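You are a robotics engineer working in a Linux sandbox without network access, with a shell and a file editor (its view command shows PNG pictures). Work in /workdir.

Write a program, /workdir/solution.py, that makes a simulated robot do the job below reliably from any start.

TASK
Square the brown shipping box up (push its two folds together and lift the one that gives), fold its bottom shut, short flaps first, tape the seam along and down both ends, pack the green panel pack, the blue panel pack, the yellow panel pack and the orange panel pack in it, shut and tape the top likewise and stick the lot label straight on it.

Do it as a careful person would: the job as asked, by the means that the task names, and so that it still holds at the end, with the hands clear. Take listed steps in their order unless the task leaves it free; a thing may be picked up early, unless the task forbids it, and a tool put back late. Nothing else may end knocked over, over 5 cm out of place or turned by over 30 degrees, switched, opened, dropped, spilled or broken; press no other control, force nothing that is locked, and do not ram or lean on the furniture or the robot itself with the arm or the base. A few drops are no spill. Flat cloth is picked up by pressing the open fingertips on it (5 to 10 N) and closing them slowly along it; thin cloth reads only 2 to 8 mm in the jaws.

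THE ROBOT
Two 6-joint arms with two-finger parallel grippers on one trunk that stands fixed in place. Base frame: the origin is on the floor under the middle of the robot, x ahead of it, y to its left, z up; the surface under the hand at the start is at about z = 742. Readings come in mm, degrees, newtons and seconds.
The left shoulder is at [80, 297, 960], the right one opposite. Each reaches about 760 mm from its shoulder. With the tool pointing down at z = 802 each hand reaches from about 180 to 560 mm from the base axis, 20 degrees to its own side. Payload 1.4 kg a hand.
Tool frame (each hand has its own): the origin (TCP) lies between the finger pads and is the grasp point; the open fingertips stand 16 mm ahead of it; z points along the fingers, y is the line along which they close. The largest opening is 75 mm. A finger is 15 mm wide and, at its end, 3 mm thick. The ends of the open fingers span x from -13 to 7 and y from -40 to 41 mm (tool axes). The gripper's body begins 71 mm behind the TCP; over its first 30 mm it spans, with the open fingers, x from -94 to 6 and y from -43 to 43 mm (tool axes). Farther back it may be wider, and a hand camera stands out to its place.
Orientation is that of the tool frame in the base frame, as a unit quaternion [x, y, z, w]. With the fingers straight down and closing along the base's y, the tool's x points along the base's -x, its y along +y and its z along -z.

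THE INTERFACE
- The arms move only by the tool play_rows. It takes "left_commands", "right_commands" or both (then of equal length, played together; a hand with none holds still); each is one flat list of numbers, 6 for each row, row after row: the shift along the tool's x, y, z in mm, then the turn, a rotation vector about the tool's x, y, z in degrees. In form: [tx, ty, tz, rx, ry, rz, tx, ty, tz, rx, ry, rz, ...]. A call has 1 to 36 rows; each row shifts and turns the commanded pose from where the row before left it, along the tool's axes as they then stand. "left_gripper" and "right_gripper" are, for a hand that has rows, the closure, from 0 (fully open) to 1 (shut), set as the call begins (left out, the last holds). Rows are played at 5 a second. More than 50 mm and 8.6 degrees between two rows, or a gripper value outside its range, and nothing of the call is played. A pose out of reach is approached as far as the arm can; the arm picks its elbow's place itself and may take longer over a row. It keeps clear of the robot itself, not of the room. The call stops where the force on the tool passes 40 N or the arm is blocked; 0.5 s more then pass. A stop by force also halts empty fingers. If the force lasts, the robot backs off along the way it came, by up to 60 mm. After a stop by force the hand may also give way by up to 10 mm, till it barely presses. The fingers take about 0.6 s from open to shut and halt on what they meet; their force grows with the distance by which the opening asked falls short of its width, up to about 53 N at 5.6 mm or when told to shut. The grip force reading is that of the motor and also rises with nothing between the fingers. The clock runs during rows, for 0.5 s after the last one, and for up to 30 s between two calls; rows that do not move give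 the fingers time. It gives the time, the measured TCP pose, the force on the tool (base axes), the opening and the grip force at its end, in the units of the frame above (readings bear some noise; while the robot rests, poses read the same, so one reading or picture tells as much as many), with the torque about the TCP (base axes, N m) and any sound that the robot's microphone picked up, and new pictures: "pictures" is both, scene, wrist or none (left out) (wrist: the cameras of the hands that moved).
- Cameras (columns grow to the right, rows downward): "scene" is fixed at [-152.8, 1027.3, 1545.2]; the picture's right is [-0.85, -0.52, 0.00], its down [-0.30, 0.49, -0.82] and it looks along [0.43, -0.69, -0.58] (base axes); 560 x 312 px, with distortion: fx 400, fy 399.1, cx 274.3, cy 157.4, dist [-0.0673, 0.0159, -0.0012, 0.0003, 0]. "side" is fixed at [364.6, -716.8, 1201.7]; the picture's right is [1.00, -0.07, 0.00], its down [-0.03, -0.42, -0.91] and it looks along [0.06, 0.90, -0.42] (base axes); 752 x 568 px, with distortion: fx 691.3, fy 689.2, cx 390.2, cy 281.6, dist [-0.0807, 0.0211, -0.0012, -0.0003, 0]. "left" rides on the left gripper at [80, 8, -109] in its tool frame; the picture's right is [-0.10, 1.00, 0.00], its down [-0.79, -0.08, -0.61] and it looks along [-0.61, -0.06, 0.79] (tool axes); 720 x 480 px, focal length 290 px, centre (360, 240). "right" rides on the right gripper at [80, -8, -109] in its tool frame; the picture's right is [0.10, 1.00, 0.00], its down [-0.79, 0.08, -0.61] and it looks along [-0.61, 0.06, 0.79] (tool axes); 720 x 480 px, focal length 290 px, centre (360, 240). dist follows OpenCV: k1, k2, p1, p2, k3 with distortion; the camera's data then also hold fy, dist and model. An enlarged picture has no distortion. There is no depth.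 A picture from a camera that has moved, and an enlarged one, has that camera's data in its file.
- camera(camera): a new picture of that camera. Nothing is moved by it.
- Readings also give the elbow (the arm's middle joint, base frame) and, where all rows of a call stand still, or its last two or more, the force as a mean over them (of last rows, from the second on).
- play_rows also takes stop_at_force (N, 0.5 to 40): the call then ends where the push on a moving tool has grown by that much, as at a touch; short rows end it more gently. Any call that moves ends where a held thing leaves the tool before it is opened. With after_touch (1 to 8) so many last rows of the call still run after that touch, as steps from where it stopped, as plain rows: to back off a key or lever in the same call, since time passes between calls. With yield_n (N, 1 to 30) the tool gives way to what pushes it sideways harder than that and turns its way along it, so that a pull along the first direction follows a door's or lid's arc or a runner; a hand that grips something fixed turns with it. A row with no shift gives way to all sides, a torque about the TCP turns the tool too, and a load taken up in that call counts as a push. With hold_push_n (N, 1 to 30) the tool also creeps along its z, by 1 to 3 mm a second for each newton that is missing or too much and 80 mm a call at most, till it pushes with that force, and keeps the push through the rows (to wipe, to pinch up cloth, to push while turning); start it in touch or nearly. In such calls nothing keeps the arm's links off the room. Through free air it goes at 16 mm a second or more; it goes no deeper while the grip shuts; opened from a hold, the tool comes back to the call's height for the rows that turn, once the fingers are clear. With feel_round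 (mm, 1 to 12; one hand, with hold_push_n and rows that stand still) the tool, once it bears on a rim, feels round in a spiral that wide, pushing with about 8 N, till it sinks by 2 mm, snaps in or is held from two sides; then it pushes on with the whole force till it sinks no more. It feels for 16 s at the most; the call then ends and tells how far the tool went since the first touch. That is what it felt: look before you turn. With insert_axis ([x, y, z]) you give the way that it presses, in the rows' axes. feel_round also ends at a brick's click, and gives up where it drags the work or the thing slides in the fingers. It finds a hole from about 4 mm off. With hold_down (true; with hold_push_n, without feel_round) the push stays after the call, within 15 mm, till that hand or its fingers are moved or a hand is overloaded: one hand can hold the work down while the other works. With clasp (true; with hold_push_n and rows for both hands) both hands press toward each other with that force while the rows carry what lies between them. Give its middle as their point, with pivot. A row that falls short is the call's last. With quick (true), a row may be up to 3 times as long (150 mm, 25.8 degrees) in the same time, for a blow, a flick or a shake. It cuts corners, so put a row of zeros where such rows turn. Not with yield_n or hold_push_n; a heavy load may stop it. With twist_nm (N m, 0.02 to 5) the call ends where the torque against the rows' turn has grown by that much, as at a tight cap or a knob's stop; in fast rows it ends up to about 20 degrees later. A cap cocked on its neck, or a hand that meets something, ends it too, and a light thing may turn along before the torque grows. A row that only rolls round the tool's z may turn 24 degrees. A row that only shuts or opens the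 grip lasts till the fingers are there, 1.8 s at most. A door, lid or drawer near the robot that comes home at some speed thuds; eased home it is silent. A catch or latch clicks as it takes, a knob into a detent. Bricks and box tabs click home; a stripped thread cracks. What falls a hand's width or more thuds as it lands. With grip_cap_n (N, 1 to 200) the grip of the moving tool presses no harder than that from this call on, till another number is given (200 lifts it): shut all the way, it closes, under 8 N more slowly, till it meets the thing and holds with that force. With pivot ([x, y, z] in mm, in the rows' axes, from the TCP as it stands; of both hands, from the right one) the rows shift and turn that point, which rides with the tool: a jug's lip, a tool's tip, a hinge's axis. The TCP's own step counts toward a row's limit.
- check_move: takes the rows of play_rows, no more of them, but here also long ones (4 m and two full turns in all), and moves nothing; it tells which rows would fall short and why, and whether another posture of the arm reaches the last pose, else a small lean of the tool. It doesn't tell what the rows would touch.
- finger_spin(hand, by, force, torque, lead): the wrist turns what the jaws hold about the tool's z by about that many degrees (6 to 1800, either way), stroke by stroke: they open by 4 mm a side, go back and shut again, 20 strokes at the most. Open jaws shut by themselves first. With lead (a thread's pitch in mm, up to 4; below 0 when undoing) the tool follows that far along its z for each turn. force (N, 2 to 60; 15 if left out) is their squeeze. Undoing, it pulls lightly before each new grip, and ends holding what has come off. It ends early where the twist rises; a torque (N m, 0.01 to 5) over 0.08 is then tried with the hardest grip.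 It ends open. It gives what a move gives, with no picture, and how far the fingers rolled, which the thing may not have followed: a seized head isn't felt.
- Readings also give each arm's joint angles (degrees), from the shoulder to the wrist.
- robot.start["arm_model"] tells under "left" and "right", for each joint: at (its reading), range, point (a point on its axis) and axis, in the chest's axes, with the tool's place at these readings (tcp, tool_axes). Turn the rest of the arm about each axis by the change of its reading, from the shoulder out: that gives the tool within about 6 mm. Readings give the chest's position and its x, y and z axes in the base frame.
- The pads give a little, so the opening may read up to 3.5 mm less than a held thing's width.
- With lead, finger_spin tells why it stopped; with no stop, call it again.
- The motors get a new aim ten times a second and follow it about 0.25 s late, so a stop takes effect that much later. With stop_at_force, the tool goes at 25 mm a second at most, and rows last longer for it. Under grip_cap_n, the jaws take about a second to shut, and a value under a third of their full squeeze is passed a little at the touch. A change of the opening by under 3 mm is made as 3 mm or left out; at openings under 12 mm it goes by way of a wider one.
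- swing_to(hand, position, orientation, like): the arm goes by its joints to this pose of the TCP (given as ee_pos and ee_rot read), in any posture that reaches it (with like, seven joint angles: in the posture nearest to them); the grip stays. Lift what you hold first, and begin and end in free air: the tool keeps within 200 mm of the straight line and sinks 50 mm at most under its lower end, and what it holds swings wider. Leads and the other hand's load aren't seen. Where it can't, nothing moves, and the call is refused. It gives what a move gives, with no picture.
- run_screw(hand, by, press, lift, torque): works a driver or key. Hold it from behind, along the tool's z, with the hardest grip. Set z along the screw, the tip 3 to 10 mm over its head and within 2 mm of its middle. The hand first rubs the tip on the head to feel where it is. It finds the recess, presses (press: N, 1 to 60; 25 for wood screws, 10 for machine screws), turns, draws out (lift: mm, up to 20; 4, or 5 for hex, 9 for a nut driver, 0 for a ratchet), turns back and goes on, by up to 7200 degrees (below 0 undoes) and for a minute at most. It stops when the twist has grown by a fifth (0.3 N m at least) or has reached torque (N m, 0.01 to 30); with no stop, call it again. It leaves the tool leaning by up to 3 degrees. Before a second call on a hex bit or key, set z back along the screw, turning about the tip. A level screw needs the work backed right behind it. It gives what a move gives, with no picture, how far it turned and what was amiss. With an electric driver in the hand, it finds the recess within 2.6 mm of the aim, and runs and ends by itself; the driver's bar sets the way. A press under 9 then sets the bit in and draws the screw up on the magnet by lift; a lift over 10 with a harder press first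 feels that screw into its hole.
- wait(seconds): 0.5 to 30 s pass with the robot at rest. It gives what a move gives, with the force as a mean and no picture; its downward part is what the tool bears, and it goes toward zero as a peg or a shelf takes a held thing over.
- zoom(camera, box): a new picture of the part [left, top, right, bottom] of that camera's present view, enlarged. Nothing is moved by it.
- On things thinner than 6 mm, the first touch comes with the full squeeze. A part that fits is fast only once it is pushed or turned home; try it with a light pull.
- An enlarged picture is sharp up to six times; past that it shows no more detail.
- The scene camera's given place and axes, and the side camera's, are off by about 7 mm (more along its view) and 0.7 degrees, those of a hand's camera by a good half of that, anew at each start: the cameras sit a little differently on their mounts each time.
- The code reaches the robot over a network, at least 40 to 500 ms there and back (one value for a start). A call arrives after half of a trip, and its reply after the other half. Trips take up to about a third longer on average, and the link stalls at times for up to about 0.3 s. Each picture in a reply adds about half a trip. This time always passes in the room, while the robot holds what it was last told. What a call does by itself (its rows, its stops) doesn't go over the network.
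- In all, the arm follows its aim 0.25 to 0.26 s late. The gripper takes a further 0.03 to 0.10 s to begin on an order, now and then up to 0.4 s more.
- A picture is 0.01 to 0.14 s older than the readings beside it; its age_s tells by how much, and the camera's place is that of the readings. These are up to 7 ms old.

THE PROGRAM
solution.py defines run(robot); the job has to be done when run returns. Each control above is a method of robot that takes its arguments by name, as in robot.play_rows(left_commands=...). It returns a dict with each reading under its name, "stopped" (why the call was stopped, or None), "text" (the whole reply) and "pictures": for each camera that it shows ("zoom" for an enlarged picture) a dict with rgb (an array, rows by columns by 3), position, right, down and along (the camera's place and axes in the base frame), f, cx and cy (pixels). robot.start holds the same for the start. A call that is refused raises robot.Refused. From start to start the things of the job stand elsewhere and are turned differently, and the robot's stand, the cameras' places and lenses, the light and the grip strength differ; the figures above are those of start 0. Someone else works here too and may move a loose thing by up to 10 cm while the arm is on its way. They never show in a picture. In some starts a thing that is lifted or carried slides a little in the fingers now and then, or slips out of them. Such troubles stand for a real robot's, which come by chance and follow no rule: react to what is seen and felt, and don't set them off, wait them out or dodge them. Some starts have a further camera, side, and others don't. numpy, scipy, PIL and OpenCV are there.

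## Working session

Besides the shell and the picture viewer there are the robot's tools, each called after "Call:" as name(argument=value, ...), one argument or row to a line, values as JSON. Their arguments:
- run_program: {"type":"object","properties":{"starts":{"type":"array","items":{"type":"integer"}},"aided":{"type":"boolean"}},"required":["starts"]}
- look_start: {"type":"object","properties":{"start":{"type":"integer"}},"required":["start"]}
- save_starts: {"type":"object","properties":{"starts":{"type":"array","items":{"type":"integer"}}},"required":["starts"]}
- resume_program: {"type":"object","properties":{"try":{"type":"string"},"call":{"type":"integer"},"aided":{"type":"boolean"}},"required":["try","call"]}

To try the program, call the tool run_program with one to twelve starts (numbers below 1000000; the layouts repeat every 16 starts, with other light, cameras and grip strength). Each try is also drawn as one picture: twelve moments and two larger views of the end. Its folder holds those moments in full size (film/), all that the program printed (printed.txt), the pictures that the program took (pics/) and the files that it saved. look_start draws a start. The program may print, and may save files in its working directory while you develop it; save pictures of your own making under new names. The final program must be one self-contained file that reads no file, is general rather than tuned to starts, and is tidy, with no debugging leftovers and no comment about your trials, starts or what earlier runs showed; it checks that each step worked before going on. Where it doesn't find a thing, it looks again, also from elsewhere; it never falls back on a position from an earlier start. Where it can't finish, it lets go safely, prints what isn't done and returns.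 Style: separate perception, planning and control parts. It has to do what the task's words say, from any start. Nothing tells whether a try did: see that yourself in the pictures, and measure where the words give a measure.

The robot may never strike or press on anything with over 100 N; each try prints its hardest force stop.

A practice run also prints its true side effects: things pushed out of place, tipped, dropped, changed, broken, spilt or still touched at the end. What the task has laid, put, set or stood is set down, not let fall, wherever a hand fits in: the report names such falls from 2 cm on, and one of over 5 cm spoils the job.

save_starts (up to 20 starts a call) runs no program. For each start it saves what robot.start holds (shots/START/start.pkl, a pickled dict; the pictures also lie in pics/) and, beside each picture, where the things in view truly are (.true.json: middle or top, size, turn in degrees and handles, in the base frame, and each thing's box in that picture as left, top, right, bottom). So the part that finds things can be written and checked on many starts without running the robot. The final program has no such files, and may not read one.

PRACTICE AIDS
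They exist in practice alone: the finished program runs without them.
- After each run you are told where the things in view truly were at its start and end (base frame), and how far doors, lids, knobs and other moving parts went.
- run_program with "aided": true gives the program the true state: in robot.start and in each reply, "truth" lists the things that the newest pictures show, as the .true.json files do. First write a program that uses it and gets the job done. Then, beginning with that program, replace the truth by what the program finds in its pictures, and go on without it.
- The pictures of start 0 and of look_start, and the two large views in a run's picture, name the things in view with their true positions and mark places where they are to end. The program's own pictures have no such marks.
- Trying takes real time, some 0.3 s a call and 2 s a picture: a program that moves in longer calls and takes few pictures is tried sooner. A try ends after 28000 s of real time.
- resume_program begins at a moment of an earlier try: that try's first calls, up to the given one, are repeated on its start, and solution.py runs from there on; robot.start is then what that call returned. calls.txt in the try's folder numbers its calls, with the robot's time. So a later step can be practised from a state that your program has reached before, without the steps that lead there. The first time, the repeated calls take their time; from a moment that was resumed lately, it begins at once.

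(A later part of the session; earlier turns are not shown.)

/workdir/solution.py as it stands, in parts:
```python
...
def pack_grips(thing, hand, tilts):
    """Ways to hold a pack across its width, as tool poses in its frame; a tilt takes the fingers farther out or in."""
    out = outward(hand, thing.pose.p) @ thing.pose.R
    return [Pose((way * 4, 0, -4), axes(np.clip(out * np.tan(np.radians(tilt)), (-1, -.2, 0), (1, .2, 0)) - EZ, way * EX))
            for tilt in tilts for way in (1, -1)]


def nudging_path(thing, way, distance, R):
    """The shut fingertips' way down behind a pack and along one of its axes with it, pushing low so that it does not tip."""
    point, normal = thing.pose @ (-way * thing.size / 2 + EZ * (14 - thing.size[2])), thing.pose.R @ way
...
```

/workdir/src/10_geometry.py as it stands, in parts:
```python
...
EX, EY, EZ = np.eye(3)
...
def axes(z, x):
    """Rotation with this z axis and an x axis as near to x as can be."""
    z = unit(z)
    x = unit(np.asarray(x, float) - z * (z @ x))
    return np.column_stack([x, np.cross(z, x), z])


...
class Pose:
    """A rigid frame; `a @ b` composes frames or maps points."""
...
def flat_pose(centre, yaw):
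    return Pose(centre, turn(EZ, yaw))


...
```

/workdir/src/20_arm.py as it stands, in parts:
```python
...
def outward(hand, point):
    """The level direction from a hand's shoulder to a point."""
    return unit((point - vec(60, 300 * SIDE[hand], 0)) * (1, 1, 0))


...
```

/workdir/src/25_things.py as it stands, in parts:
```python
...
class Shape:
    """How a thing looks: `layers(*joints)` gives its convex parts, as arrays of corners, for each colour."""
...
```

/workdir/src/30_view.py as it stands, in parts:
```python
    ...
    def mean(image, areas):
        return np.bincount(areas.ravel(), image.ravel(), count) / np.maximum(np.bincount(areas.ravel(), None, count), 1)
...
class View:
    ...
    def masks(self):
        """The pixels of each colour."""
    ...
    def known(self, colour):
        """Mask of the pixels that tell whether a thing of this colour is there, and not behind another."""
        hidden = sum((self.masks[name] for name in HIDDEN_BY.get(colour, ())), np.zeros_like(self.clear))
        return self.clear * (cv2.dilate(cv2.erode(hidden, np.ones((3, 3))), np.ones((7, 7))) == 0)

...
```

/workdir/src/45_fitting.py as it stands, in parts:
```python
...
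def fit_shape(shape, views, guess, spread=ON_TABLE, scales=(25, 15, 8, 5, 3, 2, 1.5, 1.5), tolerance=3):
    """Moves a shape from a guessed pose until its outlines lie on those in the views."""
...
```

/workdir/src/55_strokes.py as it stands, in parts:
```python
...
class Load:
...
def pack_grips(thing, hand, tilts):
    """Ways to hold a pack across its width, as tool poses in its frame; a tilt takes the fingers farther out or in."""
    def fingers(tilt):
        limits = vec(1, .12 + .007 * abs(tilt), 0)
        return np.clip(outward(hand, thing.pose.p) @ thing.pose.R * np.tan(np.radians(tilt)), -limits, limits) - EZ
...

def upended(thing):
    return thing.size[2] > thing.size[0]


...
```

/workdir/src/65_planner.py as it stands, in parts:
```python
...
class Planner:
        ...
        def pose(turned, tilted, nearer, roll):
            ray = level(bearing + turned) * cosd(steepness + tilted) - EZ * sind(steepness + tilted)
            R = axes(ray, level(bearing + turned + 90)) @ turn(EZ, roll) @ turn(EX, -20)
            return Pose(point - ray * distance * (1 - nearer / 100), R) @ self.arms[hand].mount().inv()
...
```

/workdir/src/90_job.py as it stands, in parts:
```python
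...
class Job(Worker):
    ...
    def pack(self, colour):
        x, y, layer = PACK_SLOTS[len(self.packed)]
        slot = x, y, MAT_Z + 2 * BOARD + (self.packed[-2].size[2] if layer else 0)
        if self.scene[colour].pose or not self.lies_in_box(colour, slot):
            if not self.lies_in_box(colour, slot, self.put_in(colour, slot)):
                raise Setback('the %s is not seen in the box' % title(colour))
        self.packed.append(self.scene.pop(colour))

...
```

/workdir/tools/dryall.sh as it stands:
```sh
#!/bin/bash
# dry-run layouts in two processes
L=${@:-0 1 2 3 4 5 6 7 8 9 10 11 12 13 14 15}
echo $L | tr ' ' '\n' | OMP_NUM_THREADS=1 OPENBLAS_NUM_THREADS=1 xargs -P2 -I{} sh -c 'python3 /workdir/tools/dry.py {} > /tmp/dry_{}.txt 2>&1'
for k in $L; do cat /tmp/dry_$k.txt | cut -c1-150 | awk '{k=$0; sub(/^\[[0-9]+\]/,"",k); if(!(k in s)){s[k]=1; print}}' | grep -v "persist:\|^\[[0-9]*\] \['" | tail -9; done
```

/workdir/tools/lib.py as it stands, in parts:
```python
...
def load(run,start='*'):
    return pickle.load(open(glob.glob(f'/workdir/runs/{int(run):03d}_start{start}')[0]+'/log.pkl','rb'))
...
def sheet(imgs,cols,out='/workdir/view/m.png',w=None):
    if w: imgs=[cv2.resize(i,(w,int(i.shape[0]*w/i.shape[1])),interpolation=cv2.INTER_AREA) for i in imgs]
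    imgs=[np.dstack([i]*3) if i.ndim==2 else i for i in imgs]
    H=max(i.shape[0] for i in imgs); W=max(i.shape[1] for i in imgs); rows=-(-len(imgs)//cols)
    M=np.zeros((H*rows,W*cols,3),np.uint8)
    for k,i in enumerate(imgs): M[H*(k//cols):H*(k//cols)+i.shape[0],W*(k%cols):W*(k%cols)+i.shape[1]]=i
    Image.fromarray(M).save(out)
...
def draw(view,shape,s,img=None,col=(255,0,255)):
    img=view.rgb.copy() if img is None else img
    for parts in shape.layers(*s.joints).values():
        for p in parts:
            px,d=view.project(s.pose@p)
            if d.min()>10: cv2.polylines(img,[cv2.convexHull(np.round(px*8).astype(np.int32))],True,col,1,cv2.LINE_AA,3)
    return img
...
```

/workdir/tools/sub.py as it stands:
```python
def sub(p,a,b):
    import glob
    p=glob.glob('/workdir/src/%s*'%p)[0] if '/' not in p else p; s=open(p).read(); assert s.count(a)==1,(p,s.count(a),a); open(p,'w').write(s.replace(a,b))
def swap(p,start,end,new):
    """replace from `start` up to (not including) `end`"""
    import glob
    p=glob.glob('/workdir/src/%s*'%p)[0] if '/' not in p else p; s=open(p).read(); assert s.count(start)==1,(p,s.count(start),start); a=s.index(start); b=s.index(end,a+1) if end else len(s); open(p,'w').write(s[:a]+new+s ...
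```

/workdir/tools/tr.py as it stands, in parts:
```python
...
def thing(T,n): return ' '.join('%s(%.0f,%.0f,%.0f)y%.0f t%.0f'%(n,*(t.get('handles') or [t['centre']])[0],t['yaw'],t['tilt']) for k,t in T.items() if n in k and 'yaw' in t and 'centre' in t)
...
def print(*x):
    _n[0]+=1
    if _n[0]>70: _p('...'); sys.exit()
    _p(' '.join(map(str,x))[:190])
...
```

```bash
cd /workdir && python3 tools/tr.py 86 147 300 362 -h -t blue | cut -c1-200 | head -50
```

```text
303 680s __init__    blue(208,236,760)y-90 t0
       STEP 7 pack the blue panel pack | need grip the blue panel pack -0.98
306 688s move_pack>take_pack>take    
       see blue [203.5 239.3 780.4] 90.3 [] share 1.0 doubt 1.15
312 697s take_pack>take>grip L  l[206,232,771] F[1,0,2] w51.2 blue(206,236,760)y-90 t0
314 698s take_pack>take>check_load    
       load True [-3.2 -1.7 -4.4]
315 701s move_pack>take_pack>take L  l[219,232,825] F[-1,-2,-2] w48.3 blue(217,235,805)y-89 t5
       need put the blue panel pack aside 20.0
316 702s set_down>go>travel L  l[278,299,827] F[-1,0,-1] w48.3 blue(276,297,808)y-90 t4
318 703s move_pack>set_down>check_load    
       load True [-0.3 -2.3 -0.3]
319 706s put_in>move_pack>set_down L  l[266,301,788] F[-1,0,0] w48.3 blue(264,299,770)y-90 t4
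320 707s put_in>move_pack>set_down L  l[266,302,780] F[0,0,2] w48.3 blue(264,299,762)y-90 t4
322 710s set_down>release>grip L  l[266,302,780] F[0,0,0] w58.2 blue(262,299,760)y-90 t0
325 712s put_in>move_pack>set_down    
       see blue [257.6 300.9 780.5] 89.7 [] share 1.0 doubt 1.13 | need grip the blue panel pack 20.0
328 721s put_in>take_pack>take    
       see blue [258.9 299.9 780.8] 89.9 [] share 1.0 doubt 1.23
337 734s take_pack>take>check_load    
       load True [ 4.2  0.  -4.5]
338 736s put_in>take_pack>take L  l[257,301,832] F[1,1,-2] w45.4 blue(259,300,816)y-90 t1
341 740s put_in>see_box>watch_box    
       see box [390.  -50.8 842.2] -98.0 [-1.3 -2.4 -3.4  3.  -0.7] share 0.97 doubt 1.42
343 741s put_in>way_in>check_load    
       load True [ 4.2 -0.  -4.6] | need reach into the box 20.0
345 750s put_in>go>travel L  l[364,-51,976] F[4,-5,0] w45.4 blue(371,-45,955)y-99 t13
346 750s way_in>check_load>look L  l[364,-50,976] F[1,-1,0] w45.4 blue(371,-45,956)y-99 t13
347 750s put_in>way_in>check_load    
       load True [ 5.3 -0.  -3.6] | need reach into the box 20.0
348 755s main>pack>put_in L  l[360,-50,832] F[1,-1,0] w45.4 blue(365,-41,816)y-98 t8
349 756s pack>put_in>settle L  l[358,-50,827] F[3,-3,-2] w45.4 blue(364,-40,810)y-98 t9
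350 757s pack>put_in>settle L  l[359,-52,830] F[4,-4,-1] w45.4 blue(364,-42,813)y-98 t8
351 758s main>pack>put_in L  l[361,-53,801] F[4,-2,-2] w45.4 blue(366,-43,784)y-98 t8
352 760s main>pack>put_in L  l[360,-52,789] F[0,0,-1] w45.4 blue(366,-43,773)y-98 t8
353 760s put_in>release>shift L  l[361,-54,788] F[1,-1,1] w45.4 blue(367,-44,772)y-98 t8
354 762s put_in>release>grip L  l[360,-54,787] F[2,-1,1] w54.4 blue(367,-44,768)y-98 t3
355 766s main>pack>put_in L  l[364,-49,976] F[-1,1,0] w54.4 blue(365,-44,768)y-98 t3
357 766s main>pack>put_in    
       PRINT done
```

```bash
cd /workdir && cat > /tmp/e.py <<'E'
exec(open('/workdir/tools/sub.py').read())
swap('55','    def fingers(tilt):','def upended','''    out = outward(hand, thing.pose.p) @ thing.pose.R
    slopes = dict.fromkeys(tuple(np.clip(out * np.tan(np.radians(tilt)), (-1, -aside, 0), (1, aside, 0)))
                           for aside in (.2, .4) for tilt in tilts)
    return [Pose((way * 4, 0, -4), axes(slope - EZ, way * EX)) for slope in slopes for way in (1, -1)]


''')
E
python3 /tmp/e.py; cat > /tmp/a.py <<'E'
exec(open('/workdir/tools/lib.py').read())
V=pickle.load(open('/tmp/packviews.pkl','rb')); ims=[]
for v in V:
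    if v.tag in('084_138:344',):
        th=pack('blue'); T=flat_pose((*v.t['centre'][:2],th.z),v.t['yaw']); s=fit_shape(th.shape,[v],T@flat_pose((4,-4,0),4))
        ims+=[draw(v,th.shape,s),v.masks['neutral']*255,v.known('neutral')*255]
        for c,p in th.shape.layers().items():
            s=fit_shape(Shape({c:p}),[v],T); print(c,s.share,s.length)
        print([np.round(t[170:175,350:370].mean(),2) for t in v.tints],v.arm.grey)
sheet([cv2.resize(i[80:260,280:440],None,fx=3,fy=3) for i in ims],3)
E
python3 /tmp/a.py;  python3 tools/tr.py 84 138 343 346
```

```text
blue 1.0 265.12467756451633
neutral 0.7597095842030158 128.97230792067924
[np.float32(-0.0), np.float32(-0.01), np.float32(1.28)] [44.5 42.1 36.8]
343 729s take>go>travel L   mid(426,-15,794)y-92 t90 w87 B90/90/90/90 T-2/-0/0/1
345 730s put_in>take_pack>take    
       see blue [583.2 214.2 780.3] 81.4 [] share 1.0 doubt 1.16
```

View /workdir/view/m.png

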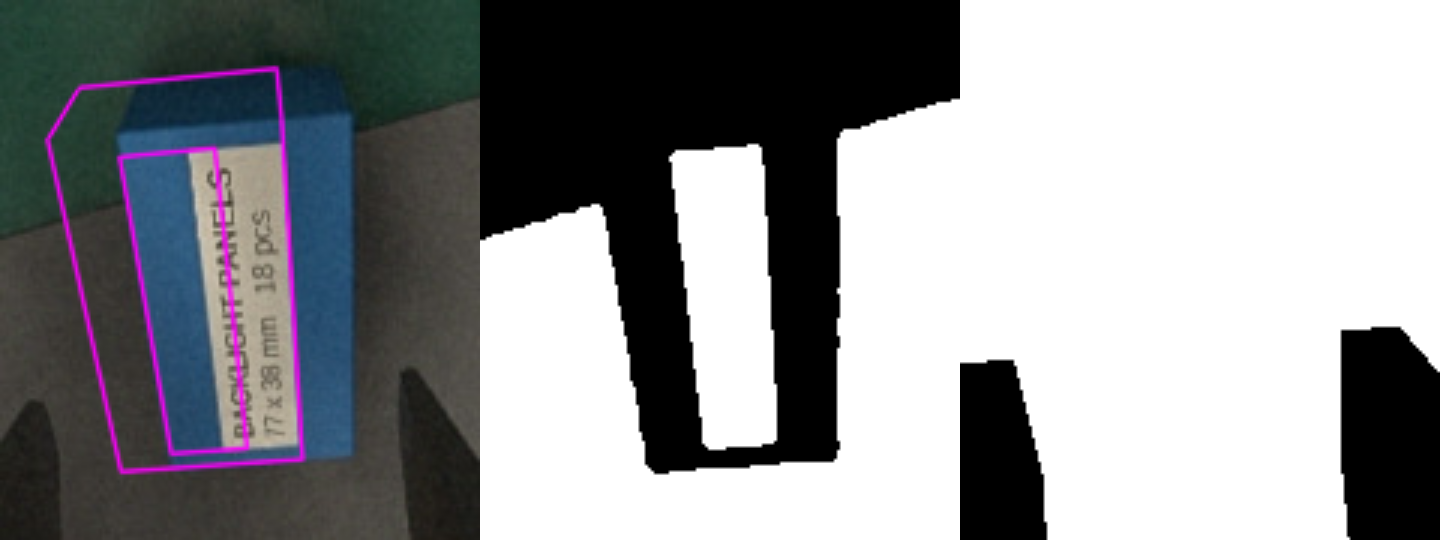

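```bash
cd /workdir; ./build.py; tools/dryall.sh 2>&1 | tail -20 | cut -c1-200
```

```text
[483] reached step 16 t 1125.7
   cpu 34
== layout 10
[490] reached step 16 t 1143.8
   cpu 33
== layout 11
[467] reached step 16 t 1098.5
   cpu 27
== layout 12
[452] reached step 16 t 1088.8
   cpu 26
== layout 13
[458] reached step 16 t 1095.2
   cpu 39
== layout 14
[470] reached step 16 t 1104.0
   cpu 30
== layout 15
[453] reached step 16 t 1068.7
   cpu 25
```

Call:
run_program(
  starts=[148,149,151,152,153,155,156,157,159,160,162,163],
  aided=true,
)

```text
start 148: the program ran to its end; ended at 1145 s after 493 calls; force stops 0; side effects: lot gun is still touched; picture: runs/087_start148/film.png
truly, at the start (base frame, mm): brown shipping box middle [442.0, -61.0, 744.0], turned -100.0 degrees; green panel pack middle [276.0, 236.0, 760.0], turned 158.0 degrees; brown shipping box inside top [398.0, -53.0, 820.0], turned -100.0 degrees; blue panel pack middle [307.0, 132.0, 761.0], turned 107.0 degrees; yellow panel pack middle [411.0, -356.0, 761.0], turned -177.0 degrees; orange panel pack middle [556.0, -378.0, 761.0], turned -34.0 degrees; lot label middle [433.0, 298.0, 815.0], turned -97.0 degrees; brown shipping box back bottom flap middle [328.0, -193.0, 753.0], turned to 0.0 degrees (shut 90.0, open 0.0); brown shipping box right bottom flap middle [326.0, -228.0, 746.0], turned to -0.0 degrees (shut 90.0, open 0.0); brown shipping box back wall middle [416.0, -209.0, 753.0], turned to 178.0 degrees (shut 90.0, open 0.0); brown shipping box front bottom flap middle [355.0, -45.0, 744.0], turned to 0.0 degrees (shut 90.0, open 0.0); brown shipping box left bottom flap middle [365.0, -12.0, 750.0], turned to 0.0 degrees (shut 90.0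, open 0.0); brown shipping box right wall middle [409.0, -243.0, 746.0], turned to 2.0 degrees (shut 90.0, open 0.0); label feeder middle [471.0, 294.0, 777.0], turned -97.0 degrees; brown shipping box left wall middle [448.0, -26.0, 750.0], turned to 2.0 degrees (shut 90.0, open 0.0); brown shipping box back top flap middle [503.0, -224.0, 753.0], turned to 0.0 degrees (shut 90.0, open 0.0)
truly, at the end (base frame, mm): brown shipping box middle [241.0, -499.0, 806.0], turned -41.0 degrees; green panel pack middle [276.0, 236.0, 760.0], turned 158.0 degrees; brown shipping box inside top [246.0, -562.0, 868.0], turned -41.0 degrees; blue panel pack middle [437.0, 200.0, 760.0], turned 149.0 degrees; yellow panel pack middle [301.0, -382.0, 760.0], turned 158.0 degrees; orange panel pack middle [567.0, -390.0, 760.0], turned -34.0 degrees; lot label middle [433.0, 298.0, 815.0], turned -97.0 degrees; red tape gun middle [387.0, -620.0, 918.0], turned -123.0 degrees; brown shipping box back top flap middle [371.0, -494.0, 926.0], turned to 1.5 degrees (shut 90.0, open 0.0); brown shipping box back wall middle [313.0, -562.0, 926.0], turned to 92.6 degrees (shut 90.0, open 0.0); brown shipping box right top flap middle [401.0, -525.0, 801.0], turned to 1.0 degrees (shut 90.0, open 0.0); brown shipping box right wall middle [346.0, -590.0, 801.0], turned to 87.4 degrees (shut 90.0, open 0.0); brown shipping box right bottom flap middle [293.0, -605.0, 824.0], turned to 91.1 degrees (shut 90.0, open 0.0); brown shipping box back bottom flap middle [252.0, -606.0, 902.0], turned to 52.8 degrees (shut 90.0, open 0.0); brown shipping box front top flap middle [300.0, -432.0, 806.0], turned to 1.3 degrees (shut 90.0, open 0.0); brown shipping box left bottom flap middle [201.0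, -526.0, 908.0], turned to 91.2 degrees (shut 90.0, open 0.0)
truly, parts that move: brown shipping box back bottom flap turns from 90 (shut) to 0 (open) degrees: 0 at the start, -1.4 to 90.5 on the way, 52.8 at the end; brown shipping box right bottom flap turns from 90 (shut) to 0 (open) degrees: -0 at the start, -0 to 169.8 on the way, 91.1 at the end; brown shipping box back wall turns from 90 (shut) to 0 (open) degrees: 178 at the start, 45 to 178 on the way, 92.6 at the end; brown shipping box front bottom flap turns from 90 (shut) to 0 (open) degrees: 0 at the start, -1.5 to 90.4 on the way, 18.5 at the end; brown shipping box left bottom flap turns from 90 (shut) to 0 (open) degrees: 0 at the start, 0 to 170.3 on the way, 91.2 at the end; brown shipping box right wall turns from 90 (shut) to 0 (open) degrees: 2 at the start, 2 to 135 on the way, 87.4 at the end; brown shipping box left wall turns from 90 (shut) to 0 (open) degrees: 2 at the start, 2 to 135 on the way, 88.6 at the end; brown shipping box back top flap turns from 90 (shut) to 0 (open) degrees: 0 at the start, -1.5 to 2.6 on the way, 1.5 at the end
[260] Trying again: something holds the left arm back.
[282] Trying again: something has been moved.
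[371] Trying again: the tape does not run all along the seam and down both ends.
[430] Trying again: the tape does not run all along the seam and down both ends.
[490] Trying again: something holds the right arm back.
[493] EXC step 4 Setback('something holds the right arm back')
[493] ['persist:1912', 'recover:1933', 'set_down:2068', 'go:1942', 'travel:1879']

start 149: the program ran to its end; ended at 1431 s after 631 calls; force stops 0; side effects: none; picture: runs/087_start149/film.png
truly, at the start (base frame, mm): brown shipping box middle [485.0, 28.0, 744.0], turned -90.0 degrees; green panel pack middle [349.0, 305.0, 760.0], turned 62.0 degrees; brown shipping box inside top [441.0, 28.0, 820.0], turned -90.0 degrees; blue panel pack middle [552.0, 241.0, 760.0], turned -32.0 degrees; yellow panel pack middle [434.0, -283.0, 761.0], turned 116.0 degrees; orange panel pack middle [535.0, -287.0, 760.0], turned 172.0 degrees; lot label middle [458.0, 355.0, 815.0], turned -66.0 degrees; brown shipping box back bottom flap middle [397.0, -122.0, 753.0], turned to 0.0 degrees (shut 90.0, open 0.0); brown shipping box right bottom flap middle [401.0, -157.0, 746.0], turned to -0.0 degrees (shut 90.0, open 0.0); brown shipping box front bottom flap middle [397.0, 28.0, 744.0], turned to 0.0 degrees (shut 90.0, open 0.0); brown shipping box left bottom flap middle [400.0, 63.0, 750.0], turned to 0.0 degrees (shut 90.0, open 0.0); brown shipping box back wall middle [486.0, -122.0, 753.0], turned to 178.0 degrees (shut 90.0, open 0.0); label feeder middle [493.0, 371.0, 777.0], turned -66.0 degrees; brown shipping box right wall middle [486.0, -157.0, 746.0], turned to 2.0 degrees (shut 90.0, open 0.0); brown shipping box left wall middle [485.0, 63.0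, 750.0], turned to 2.0 degrees (shut 90.0, open 0.0); brown shipping box back top flap middle [575.0, -121.0, 753.0], turned to 0.0 degrees (shut 90.0, open 0.0)
truly, at the end (base frame, mm): brown shipping box middle [370.0, -59.0, 794.0], turned -50.0 degrees; green panel pack middle [449.0, 15.0, 769.0], turned 129.0 degrees; brown shipping box inside top [428.0, -9.0, 839.0], turned -50.0 degrees; blue panel pack middle [403.0, -23.0, 769.0], turned -50.0 degrees; yellow panel pack middle [443.0, 23.0, 809.0], turned 131.0 degrees; orange panel pack middle [394.0, -19.0, 809.0], turned -50.0 degrees; lot label middle [455.0, 15.0, 847.0], turned -139.0 degrees; label feeder middle [493.0, 371.0, 777.0], turned -66.0 degrees; brown shipping box left wall middle [355.0, 77.0, 794.0], turned to 90.7 degrees (shut 90.0, open 0.0); brown shipping box left bottom flap middle [380.0, 48.0, 841.0], turned to 90.0 degrees (shut 90.0, open 0.0); brown shipping box front bottom flap middle [399.0, -34.0, 845.0], turned to 90.2 degrees (shut 90.0, open 0.0); brown shipping box right bottom flap middle [475.0, -65.0, 839.0], turned to 93.3 degrees (shut 90.0, open 0.0); red tape gun middle [548.0, -431.0, 769.0], turned 9.0 degrees; brown shipping box right wall middle [500.0, -93.0, 794.0], turned to 90.7 degrees (shut 90.0, open 0.0); brown shipping box left top flap middle [380.0, 48.0, 747.0], turned to 89.7 degrees (shut 90.0, open 0.0); brown shipping box back bottom flap middle [457.0, 18.0, 845.0], turned to 90.3 degrees (shut 90.0, open 0.0)
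truly, parts that move: brown shipping box back bottom flap turns from 90 (shut) to 0 (open) degrees: 0 at the start, -0.6 to 90.3 on the way, 90.3 at the end; brown shipping box right bottom flap turns from 90 (shut) to 0 (open) degrees: -0 at the start, -0 to 169.6 on the way, 93.3 at the end; brown shipping box front bottom flap turns from 90 (shut) to 0 (open) degrees: 0 at the start, -0.5 to 90.5 on the way, 90.2 at the end; brown shipping box left bottom flap turns from 90 (shut) to 0 (open) degrees: 0 at the start, 0 to 98.5 on the way, 90 at the end; brown shipping box back wall turns from 90 (shut) to 0 (open) degrees: 178 at the start, 45 to 178 on the way, 89.3 at the end; brown shipping box right wall turns from 90 (shut) to 0 (open) degrees: 2 at the start, 2 to 135 on the way, 90.7 at the end; brown shipping box left wall turns from 90 (shut) to 0 (open) degrees: 2 at the start, 2 to 135 on the way, 90.7 at the end; brown shipping box back top flap turns from 90 (shut) to 0 (open) degrees: 0 at the start, 0 to 90.5 on the way, 90 at the end
[117] Trying again: the box has not stood up.
[631] reached step 16 t 1430.7

start 151: the program ran to its end; ended at 826 s after 532 calls; force stops 0; side effects: none; picture: runs/087_start151/film.png
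truly, at the start (base frame, mm): brown shipping box middle [363.0, -91.0, 744.0], turned -82.0 degrees; green panel pack middle [317.0, 171.0, 760.0], turned 103.0 degrees; brown shipping box inside top [319.0, -96.0, 820.0], turned -82.0 degrees; blue panel pack middle [550.0, 85.0, 760.0], turned -9.0 degrees; yellow panel pack middle [388.0, -400.0, 761.0], turned 53.0 degrees; orange panel pack middle [596.0, -414.0, 761.0], turned -40.0 degrees; lot label middle [493.0, 214.0, 815.0], turned -74.0 degrees; brown shipping box back bottom flap middle [294.0, -251.0, 753.0], turned to 0.0 degrees (shut 90.0, open 0.0); brown shipping box back wall middle [383.0, -239.0, 753.0], turned to 178.0 degrees (shut 90.0, open 0.0); brown shipping box right bottom flap middle [303.0, -285.0, 746.0], turned to -0.0 degrees (shut 90.0, open 0.0); brown shipping box left wall middle [358.0, -56.0, 750.0], turned to 2.0 degrees (shut 90.0, open 0.0); brown shipping box right wall middle [387.0, -274.0, 746.0], turned to 2.0 degrees (shut 90.0, open 0.0); brown shipping box left bottom flap middle [274.0, -67.0, 750.0], turned to 0.0 degrees (shut 90.0, open 0.0); brown shipping box left top flap middle [443.0, -45.0, 750.0], turned to 0.0 degrees (shut 90.0, open 0.0); brown shipping box back top flap middle [471.0, -228.0, 753.0], turned to 0.0 degrees (shut 90.0, open 0.0); brown shipping box front bottom flap middle [275.0, -102.0, 744.0], turned to 0.0 degrees (shut 90.0, open 0.0)
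truly, at the end (base frame, mm): brown shipping box middle [324.0, -37.0, 868.0], turned -45.0 degrees; green panel pack middle [321.0, 241.0, 760.0], turned 122.0 degrees; brown shipping box inside top [378.0, 18.0, 913.0], turned -45.0 degrees; blue panel pack middle [496.0, 361.0, 760.0], turned 9.0 degrees; yellow panel pack middle [280.0, -437.0, 760.0], turned 58.0 degrees; orange panel pack middle [606.0, -428.0, 761.0], turned -39.0 degrees; lot label middle [493.0, 214.0, 815.0], turned -74.0 degrees; brown shipping box left wall middle [301.0, 94.0, 868.0], turned to 87.4 degrees (shut 90.0, open 0.0); brown shipping box left bottom flap middle [327.0, 66.0, 914.0], turned to 91.9 degrees (shut 90.0, open 0.0); brown shipping box front bottom flap middle [345.0, -16.0, 943.0], turned to 51.1 degrees (shut 90.0, open 0.0); brown shipping box back bottom flap middle [416.0, 47.0, 944.0], turned to 49.3 degrees (shut 90.0, open 0.0); brown shipping box left top flap middle [301.0, 94.0, 784.0], turned to 0.0 degrees (shut 90.0, open 0.0); brown shipping box right bottom flap middle [434.0, -35.0, 914.0], turned to 92.2 degrees (shut 90.0, open 0.0); brown shipping box back wall middle [436.0, 68.0, 868.0], turned to 92.6 degrees (shut 90.0, open 0.0); brown shipping box right wall middle [460.0, -63.0, 868.0], turned to 87.4 degrees (shut 90.0, open 0.0); brown shipping box front top flap middle [324.0, -37.0, 780.0], turned to 0.0 degrees (shut 90.0, open 0.0)
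truly, parts that move: brown shipping box back bottom flap turns from 90 (shut) to 0 (open) degrees: 0 at the start, 0 to 90.4 on the way, 49.3 at the end; brown shipping box back wall turns from 90 (shut) to 0 (open) degrees: 178 at the start, 45 to 178 on the way, 92.6 at the end; brown shipping box right bottom flap turns from 90 (shut) to 0 (open) degrees: -0 at the start, -0 to 170.1 on the way, 92.2 at the end; brown shipping box left wall turns from 90 (shut) to 0 (open) degrees: 2 at the start, 2 to 135 on the way, 87.4 at the end; brown shipping box right wall turns from 90 (shut) to 0 (open) degrees: 2 at the start, 2 to 135 on the way, 87.4 at the end; brown shipping box left bottom flap turns from 90 (shut) to 0 (open) degrees: 0 at the start, 0 to 169.7 on the way, 91.9 at the end; brown shipping box left top flap turns from 90 (shut) to 0 (open) degrees: 0 at the start, 0 to 0 on the way, 0 at the end; brown shipping box back top flap turns from 90 (shut) to 0 (open) degrees: 0 at the start, -0.4 to 1.7 on the way, 0.9 at the end
[291] Trying again: the roller finds nothing to press on.
[293] Trying again: a move was stopped in row 26 (right hand): the held thing left the tool.
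[373] Trying again: the tape gun is not to be seen.
[426] Trying again: the tape gun is not to be seen.
[479] Trying again: the tape gun is not to be seen.
[532] EXC step 4 Setback('the tape gun is not to be seen')
[532] ['run:2643', 'persist:1913', 'tape:2414', 'locate:2022', 'find:1982']

start 152: the program ran to its end; ended at 759 s after 389 calls; force stops 0; side effects: none; picture: runs/087_start152/film.png
truly, at the start (base frame, mm): brown shipping box middle [437.0, -46.0, 744.0], turned -99.0 degrees; green panel pack middle [256.0, 231.0, 760.0], turned 21.0 degrees; brown shipping box inside top [393.0, -39.0, 820.0], turned -99.0 degrees; blue panel pack middle [530.0, 169.0, 760.0], turned -93.0 degrees; yellow panel pack middle [273.0, -317.0, 761.0], turned 0.0 degrees; orange panel pack middle [404.0, -339.0, 760.0], turned 6.0 degrees; lot label middle [460.0, 295.0, 815.0], turned -57.0 degrees; brown shipping box back bottom flap middle [325.0, -179.0, 753.0], turned to 0.0 degrees (shut 90.0, open 0.0); brown shipping box right bottom flap middle [324.0, -215.0, 746.0], turned to -0.0 degrees (shut 90.0, open 0.0); brown shipping box front bottom flap middle [349.0, -31.0, 744.0], turned to 0.0 degrees (shut 90.0, open 0.0); brown shipping box back wall middle [413.0, -194.0, 753.0], turned to 178.0 degrees (shut 90.0, open 0.0); brown shipping box left bottom flap middle [359.0, 3.0, 750.0], turned to 0.0 degrees (shut 90.0, open 0.0); brown shipping box right wall middle [407.0, -229.0, 746.0], turned to 2.0 degrees (shut 90.0, open 0.0); brown shipping box left wall middle [443.0, -11.0, 750.0], turned to 2.0 degrees (shut 90.0, open 0.0); brown shipping box back top flap middle [501.0, -208.0, 753.0], turned to 0.0 degrees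 (shut 90.0, open 0.0); brown shipping box right top flap middle [491.0, -242.0, 746.0], turned to -0.0 degrees (shut 90.0, open 0.0)
truly, at the end (base frame, mm): brown shipping box middle [307.0, -34.0, 868.0], turned -95.0 degrees; green panel pack middle [256.0, 231.0, 760.0], turned 21.0 degrees; brown shipping box inside top [383.0, -40.0, 913.0], turned -95.0 degrees; blue panel pack middle [400.0, 219.0, 760.0], turned -103.0 degrees; yellow panel pack middle [273.0, -317.0, 761.0], turned 0.0 degrees; orange panel pack middle [483.0, -399.0, 760.0], turned -13.0 degrees; lot label middle [460.0, 295.0, 815.0], turned -57.0 degrees; brown shipping box right bottom flap middle [379.0, -116.0, 914.0], turned to 91.9 degrees (shut 90.0, open 0.0); brown shipping box left bottom flap middle [387.0, 31.0, 914.0], turned to 91.5 degrees (shut 90.0, open 0.0); brown shipping box front bottom flap middle [345.0, -37.0, 919.0], turned to 90.3 degrees (shut 90.0, open 0.0); brown shipping box right wall middle [374.0, -154.0, 868.0], turned to 87.4 degrees (shut 90.0, open 0.0); brown shipping box left wall middle [392.0, 69.0, 868.0], turned to 87.4 degrees (shut 90.0, open 0.0); brown shipping box back bottom flap middle [421.0, -49.0, 919.0], turned to 90.3 degrees (shut 90.0, open 0.0); brown shipping box back wall middle [459.0, -52.0, 868.0], turned to 92.6 degrees (shut 90.0, open 0.0); brown shipping box right top flap middle [374.0, -154.0, 784.0], turned to -0.0 degrees (shut 90.0, open 0.0); brown shipping box left top flap middle [392.0, 69.0, 784.0], turned to 0.0 degrees (shut 90.0, open 0.0)
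truly, parts that move: brown shipping box back bottom flap turns from 90 (shut) to 0 (open) degrees: 0 at the start, -1.5 to 90.4 on the way, 90.3 at the end; brown shipping box right bottom flap turns from 90 (shut) to 0 (open) degrees: -0 at the start, -0 to 169.4 on the way, 91.9 at the end; brown shipping box front bottom flap turns from 90 (shut) to 0 (open) degrees: 0 at the start, -1.5 to 90.4 on the way, 90.3 at the end; brown shipping box back wall turns from 90 (shut) to 0 (open) degrees: 178 at the start, 45 to 178 on the way, 92.6 at the end; brown shipping box left bottom flap turns from 90 (shut) to 0 (open) degrees: 0 at the start, 0 to 169.3 on the way, 91.5 at the end; brown shipping box right wall turns from 90 (shut) to 0 (open) degrees: 2 at the start, 2 to 135 on the way, 87.4 at the end; brown shipping box left wall turns from 90 (shut) to 0 (open) degrees: 2 at the start, 2 to 135 on the way, 87.4 at the end; brown shipping box back top flap turns from 90 (shut) to 0 (open) degrees: 0 at the start, 0 to 4 on the way, 1.1 at the end
[299] Trying again: there is no room or reach to turn the box over.
[317] Trying again: there is no room or reach to turn the box over.
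[335] Trying again: there is no room or reach to turn the box over.
[353] Trying again: there is no room or reach to turn the box over.
[371] Trying again: there is no room or reach to turn the box over.
[389] EXC step 5 Setback('there is no room or reach to turn the box over')
[389] ['persist:1913', 'flip:2280', 'move_box:2247', 'w:2620', 'need:1410']

start 153: the program ran to its end; ended at 1170 s after 635 calls; force stops 0; side effects: none; picture: runs/087_start153/film.png
truly, at the start (base frame, mm): brown shipping box middle [378.0, 112.0, 744.0], turned -80.0 degrees; green panel pack middle [378.0, 298.0, 760.0], turned 1.0 degrees; brown shipping box inside top [334.0, 104.0, 820.0], turned -80.0 degrees; blue panel pack middle [230.0, 365.0, 760.0], turned -111.0 degrees; yellow panel pack middle [317.0, -218.0, 761.0], turned 102.0 degrees; orange panel pack middle [486.0, -202.0, 761.0], turned 139.0 degrees; lot label middle [366.0, 445.0, 815.0], turned -122.0 degrees; red tape gun middle [466.0, -357.0, 769.0], turned 1.0 degrees; label feeder middle [398.0, 425.0, 777.0], turned -122.0 degrees; brown shipping box right bottom flap middle [328.0, -85.0, 746.0], turned to -0.0 degrees (shut 90.0, open 0.0); brown shipping box back bottom flap middle [318.0, -51.0, 753.0], turned to 0.0 degrees (shut 90.0, open 0.0); brown shipping box right wall middle [412.0, -70.0, 746.0], turned to 2.0 degrees (shut 90.0, open 0.0); brown shipping box back wall middle [405.0, -35.0, 753.0], turned to 178.0 degrees (shut 90.0, open 0.0); brown shipping box right top flap middle [495.0, -54.0, 746.0], turned to -0.0 degrees (shut 90.0, open 0.0)
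truly, at the end (base frame, mm): brown shipping box middle [466.0, 50.0, 794.0], turned -50.0 degrees; green panel pack middle [431.0, 23.0, 769.0], turned -51.0 degrees; brown shipping box inside top [407.0, 1.0, 750.0], turned -50.0 degrees; blue panel pack middle [386.0, -16.0, 767.0], turned 131.0 degrees; yellow panel pack middle [423.0, 29.0, 809.0], turned -50.0 degrees; orange panel pack middle [374.0, -14.0, 808.0], turned -50.0 degrees; lot label middle [439.0, 24.0, 847.0], turned -141.0 degrees; label feeder middle [398.0, 425.0, 777.0], turned -122.0 degrees; red tape gun middle [469.0, -357.0, 769.0], turned 2.0 degrees; brown shipping box left wall middle [338.0, 85.0, 794.0], turned to 87.4 degrees (shut 90.0, open 0.0); brown shipping box left top flap middle [363.0, 57.0, 841.0], turned to 90.0 degrees (shut 90.0, open 0.0); brown shipping box back wall middle [352.0, -53.0, 794.0], turned to 92.6 degrees (shut 90.0, open 0.0); brown shipping box back top flap middle [382.0, -28.0, 845.0], turned to 90.3 degrees (shut 90.0, open 0.0); brown shipping box right top flap middle [455.0, -59.0, 840.0], turned to 92.2 degrees (shut 90.0, open 0.0); brown shipping box right wall middle [481.0, -87.0, 794.0], turned to 87.4 degrees (shut 90.0, open 0.0); brown shipping box left bottom flap middle [363.0, 57.0, 747.0], turned to 89.7 degrees (shut 90.0, open 0.0)
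truly, parts that move: brown shipping box right bottom flap turns from 90 (shut) to 0 (open) degrees: -0 at the start, -0 to 170 on the way, 89.7 at the end; brown shipping box back bottom flap turns from 90 (shut) to 0 (open) degrees: 0 at the start, 0 to 90.4 on the way, 90 at the end; brown shipping box right wall turns from 90 (shut) to 0 (open) degrees: 2 at the start, 2 to 135 on the way, 87.4 at the end; brown shipping box back wall turns from 90 (shut) to 0 (open) degrees: 178 at the start, 45 to 178 on the way, 92.6 at the end; brown shipping box right top flap turns from 90 (shut) to 0 (open) degrees: -0 at the start, -0 to 169.1 on the way, 92.2 at the end; brown shipping box left wall turns from 90 (shut) to 0 (open) degrees: 2 at the start, 2 to 135 on the way, 87.4 at the end; brown shipping box left top flap turns from 90 (shut) to 0 (open) degrees: 0 at the start, -1.5 to 98.4 on the way, 90 at the end; brown shipping box left bottom flap turns from 90 (shut) to 0 (open) degrees: 0 at the start, 0 to 170.3 on the way, 89.7 at the end
[635] reached step 16 t 1169.9

start 155: the program ran to its end; ended at 1106 s after 629 calls; force stops 0; side effects: none; picture: runs/087_start155/film.png
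truly, at the start (base frame, mm): brown shipping box middle [466.0, 58.0, 744.0], turned -82.0 degrees; green panel pack middle [588.0, 227.0, 761.0], turned 160.0 degrees; brown shipping box inside top [421.0, 51.0, 820.0], turned -82.0 degrees; blue panel pack middle [382.0, 225.0, 761.0], turned -95.0 degrees; yellow panel pack middle [414.0, -270.0, 761.0], turned -153.0 degrees; orange panel pack middle [543.0, -287.0, 760.0], turned 8.0 degrees; lot label middle [452.0, 391.0, 815.0], turned -83.0 degrees; brown shipping box left bottom flap middle [377.0, 81.0, 750.0], turned to 0.0 degrees (shut 90.0, open 0.0); brown shipping box back bottom flap middle [399.0, -103.0, 753.0], turned to 0.0 degrees (shut 90.0, open 0.0); brown shipping box front bottom flap middle [378.0, 45.0, 744.0], turned to 0.0 degrees (shut 90.0, open 0.0); brown shipping box right bottom flap middle [407.0, -137.0, 746.0], turned to -0.0 degrees (shut 90.0, open 0.0); brown shipping box left wall middle [461.0, 93.0, 750.0], turned to 2.0 degrees (shut 90.0, open 0.0); brown shipping box back wall middle [487.0, -91.0, 753.0], turned to 178.0 degrees (shut 90.0, open 0.0); brown shipping box right wall middle [492.0, -126.0, 746.0], turned to 2.0 degrees (shut 90.0, open 0.0); brown shipping box left top flap middle [545.0, 104.0, 750.0], turned to 0.0 degrees (shut 90.0, open 0.0); label feeder middle [490.0, 396.0, 777.0], turned -83.0 degrees
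truly, at the end (base frame, mm): brown shipping box middle [451.0, 13.0, 794.0], turned -47.0 degrees; green panel pack middle [415.0, -15.0, 768.0], turned 132.0 degrees; brown shipping box inside top [394.0, -39.0, 750.0], turned -47.0 degrees; blue panel pack middle [375.0, -60.0, 769.0], turned -48.0 degrees; yellow panel pack middle [410.0, -6.0, 808.0], turned -47.0 degrees; orange panel pack middle [361.0, -48.0, 809.0], turned 132.0 degrees; lot label middle [424.0, -21.0, 847.0], turned -138.0 degrees; label feeder middle [490.0, 396.0, 777.0], turned -84.0 degrees; brown shipping box back wall middle [342.0, -96.0, 794.0], turned to 92.6 degrees (shut 90.0, open 0.0); brown shipping box back top flap middle [370.0, -70.0, 845.0], turned to 90.2 degrees (shut 90.0, open 0.0); brown shipping box right top flap middle [445.0, -97.0, 840.0], turned to 92.0 degrees (shut 90.0, open 0.0); brown shipping box left wall middle [321.0, 41.0, 794.0], turned to 87.4 degrees (shut 90.0, open 0.0); brown shipping box right wall middle [472.0, -124.0, 794.0], turned to 87.4 degrees (shut 90.0, open 0.0); brown shipping box left top flap middle [348.0, 14.0, 841.0], turned to 90.0 degrees (shut 90.0, open 0.0); brown shipping box back bottom flap middle [370.0, -70.0, 744.0], turned to 90.0 degrees (shut 90.0, open 0.0); brown shipping box right bottom flap middle [445.0, -97.0, 747.0], turned to 89.7 degrees (shut 90.0, open 0.0)
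truly, parts that move: brown shipping box left bottom flap turns from 90 (shut) to 0 (open) degrees: 0 at the start, 0 to 169.9 on the way, 89.7 at the end; brown shipping box back bottom flap turns from 90 (shut) to 0 (open) degrees: 0 at the start, 0 to 90.4 on the way, 90 at the end; brown shipping box front bottom flap turns from 90 (shut) to 0 (open) degrees: 0 at the start, 0 to 90.4 on the way, 90 at the end; brown shipping box right bottom flap turns from 90 (shut) to 0 (open) degrees: -0 at the start, -0 to 169.6 on the way, 89.7 at the end; brown shipping box left wall turns from 90 (shut) to 0 (open) degrees: 2 at the start, 2 to 135 on the way, 87.4 at the end; brown shipping box back wall turns from 90 (shut) to 0 (open) degrees: 178 at the start, 45 to 178 on the way, 92.6 at the end; brown shipping box right wall turns from 90 (shut) to 0 (open) degrees: 2 at the start, 2 to 135 on the way, 87.4 at the end; brown shipping box left top flap turns from 90 (shut) to 0 (open) degrees: 0 at the start, 0 to 98.3 on the way, 90 at the end
[629] reached step 16 t 1105.5

start 156: the program ran to its end; ended at 1357 s after 653 calls; force stops 0; side effects: none; picture: runs/087_start156/film.png
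truly, at the start (base frame, mm): brown shipping box middle [527.0, 34.0, 744.0], turned -84.0 degrees; green panel pack middle [349.0, 292.0, 760.0], turned 102.0 degrees; brown shipping box inside top [483.0, 29.0, 820.0], turned -84.0 degrees; blue panel pack middle [572.0, 258.0, 760.0], turned 172.0 degrees; yellow panel pack middle [340.0, -277.0, 761.0], turned -80.0 degrees; orange panel pack middle [516.0, -301.0, 761.0], turned -119.0 degrees; lot label middle [495.0, 386.0, 815.0], turned -100.0 degrees; brown shipping box back bottom flap middle [454.0, -124.0, 753.0], turned to 0.0 degrees (shut 90.0, open 0.0); brown shipping box right bottom flap middle [462.0, -159.0, 746.0], turned to -0.0 degrees (shut 90.0, open 0.0); brown shipping box front bottom flap middle [439.0, 25.0, 744.0], turned to 0.0 degrees (shut 90.0, open 0.0); brown shipping box left bottom flap middle [439.0, 60.0, 750.0], turned to 0.0 degrees (shut 90.0, open 0.0); brown shipping box back wall middle [543.0, -115.0, 753.0], turned to 178.0 degrees (shut 90.0, open 0.0); brown shipping box left wall middle [523.0, 69.0, 750.0], turned to 2.0 degrees (shut 90.0, open 0.0); brown shipping box back top flap middle [631.0, -106.0, 753.0], turned to 0.0 degrees (shut 90.0, open 0.0); brown shipping box front top flap middle [615.0, 43.0, 744.0], turned to 0.0 degrees (shut 90.0, open 0.0); brown shipping box left top flap middle [608.0, 78.0, 750.0], turned to 0.0 degrees (shut 90.0, open 0.0)
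truly, at the end (base frame, mm): brown shipping box middle [453.0, 33.0, 794.0], turned -50.0 degrees; green panel pack middle [418.0, 4.0, 769.0], turned 130.0 degrees; brown shipping box inside top [394.0, -16.0, 750.0], turned -50.0 degrees; blue panel pack middle [373.0, -35.0, 769.0], turned 130.0 degrees; yellow panel pack middle [411.0, 12.0, 809.0], turned 130.0 degrees; orange panel pack middle [361.0, -25.0, 809.0], turned 130.0 degrees; lot label middle [426.0, 5.0, 847.0], turned -140.0 degrees; brown shipping box back wall middle [339.0, -70.0, 794.0], turned to 92.6 degrees (shut 90.0, open 0.0); brown shipping box left wall middle [324.0, 67.0, 794.0], turned to 87.4 degrees (shut 90.0, open 0.0); brown shipping box back top flap middle [368.0, -46.0, 845.0], turned to 90.3 degrees (shut 90.0, open 0.0); label feeder middle [533.0, 380.0, 777.0], turned -100.0 degrees; brown shipping box left top flap middle [350.0, 39.0, 841.0], turned to 90.0 degrees (shut 90.0, open 0.0); brown shipping box right top flap middle [442.0, -76.0, 839.0], turned to 92.9 degrees (shut 90.0, open 0.0); red tape gun middle [505.0, -439.0, 769.0], turned 3.0 degrees; brown shipping box right wall middle [467.0, -104.0, 794.0], turned to 87.4 degrees (shut 90.0, open 0.0); brown shipping box front top flap middle [423.0, 9.0, 845.0], turned to 90.3 degrees (shut 90.0, open 0.0)
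truly, parts that move: brown shipping box back bottom flap turns from 90 (shut) to 0 (open) degrees: 0 at the start, 0 to 90.4 on the way, 90 at the end; brown shipping box right bottom flap turns from 90 (shut) to 0 (open) degrees: -0 at the start, -0 to 170.2 on the way, 89.7 at the end; brown shipping box front bottom flap turns from 90 (shut) to 0 (open) degrees: 0 at the start, 0 to 90.4 on the way, 90 at the end; brown shipping box left bottom flap turns from 90 (shut) to 0 (open) degrees: 0 at the start, 0 to 170 on the way, 89.7 at the end; brown shipping box back wall turns from 90 (shut) to 0 (open) degrees: 178 at the start, 45 to 178 on the way, 92.6 at the end; brown shipping box left wall turns from 90 (shut) to 0 (open) degrees: 2 at the start, 2 to 135 on the way, 87.4 at the end; brown shipping box back top flap turns from 90 (shut) to 0 (open) degrees: 0 at the start, -0.4 to 90.4 on the way, 90.3 at the end; brown shipping box front top flap turns from 90 (shut) to 0 (open) degrees: 0 at the start, 0 to 90.3 on the way, 90.3 at the end
[653] reached step 16 t 1357.0

start 157: the program ran to its end; ended at 1197 s after 593 calls; force stops 0; side effects: none; picture: runs/087_start157/film.png
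truly, at the start (base frame, mm): brown shipping box middle [308.0, 2.0, 744.0], turned -82.0 degrees; green panel pack middle [425.0, 203.0, 760.0], turned -175.0 degrees; brown shipping box inside top [264.0, -4.0, 820.0], turned -82.0 degrees; blue panel pack middle [295.0, 290.0, 760.0], turned -140.0 degrees; yellow panel pack middle [317.0, -313.0, 761.0], turned -169.0 degrees; orange panel pack middle [472.0, -334.0, 760.0], turned -2.0 degrees; lot label middle [400.0, 327.0, 815.0], turned -69.0 degrees; brown shipping box back wall middle [329.0, -146.0, 753.0], turned to 178.0 degrees (shut 90.0, open 0.0); brown shipping box left wall middle [303.0, 37.0, 750.0], turned to 2.0 degrees (shut 90.0, open 0.0); brown shipping box back top flap middle [417.0, -134.0, 753.0], turned to 0.0 degrees (shut 90.0, open 0.0); brown shipping box back bottom flap middle [241.0, -159.0, 753.0], turned to 0.0 degrees (shut 90.0, open 0.0); brown shipping box right wall middle [334.0, -181.0, 746.0], turned to 2.0 degrees (shut 90.0, open 0.0); brown shipping box left top flap middle [387.0, 49.0, 750.0], turned to 0.0 degrees (shut 90.0, open 0.0); brown shipping box front top flap middle [396.0, 15.0, 744.0], turned to 0.0 degrees (shut 90.0, open 0.0); brown shipping box front bottom flap middle [220.0, -10.0, 744.0], turned to 0.0 degrees (shut 90.0, open 0.0); brown shipping box left bottom flap middle [219.0, 25.0, 750.0], turned to 0.0 degrees (shut 90.0, open 0.0)
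truly, at the end (base frame, mm): brown shipping box middle [449.0, 36.0, 794.0], turned -47.0 degrees; green panel pack middle [415.0, 7.0, 769.0], turned 131.0 degrees; brown shipping box inside top [393.0, -16.0, 750.0], turned -47.0 degrees; blue panel pack middle [376.0, -39.0, 769.0], turned -49.0 degrees; yellow panel pack middle [406.0, 16.0, 809.0], turned -47.0 degrees; orange panel pack middle [362.0, -27.0, 809.0], turned 133.0 degrees; lot label middle [368.0, -42.0, 847.0], turned -137.0 degrees; label feeder middle [436.0, 340.0, 777.0], turned -69.0 degrees; red tape gun middle [396.0, -494.0, 769.0], turned -20.0 degrees; brown shipping box left wall middle [319.0, 64.0, 794.0], turned to 87.4 degrees (shut 90.0, open 0.0); brown shipping box left top flap middle [346.0, 37.0, 841.0], turned to 90.0 degrees (shut 90.0, open 0.0); brown shipping box back wall middle [340.0, -72.0, 794.0], turned to 92.6 degrees (shut 90.0, open 0.0); brown shipping box back top flap middle [368.0, -47.0, 845.0], turned to 90.3 degrees (shut 90.0, open 0.0); brown shipping box right top flap middle [443.0, -73.0, 840.0], turned to 92.4 degrees (shut 90.0, open 0.0); brown shipping box right wall middle [470.0, -101.0, 794.0], turned to 87.4 degrees (shut 90.0, open 0.0); brown shipping box front top flap middle [421.0, 10.0, 845.0], turned to 90.3 degrees (shut 90.0, open 0.0)
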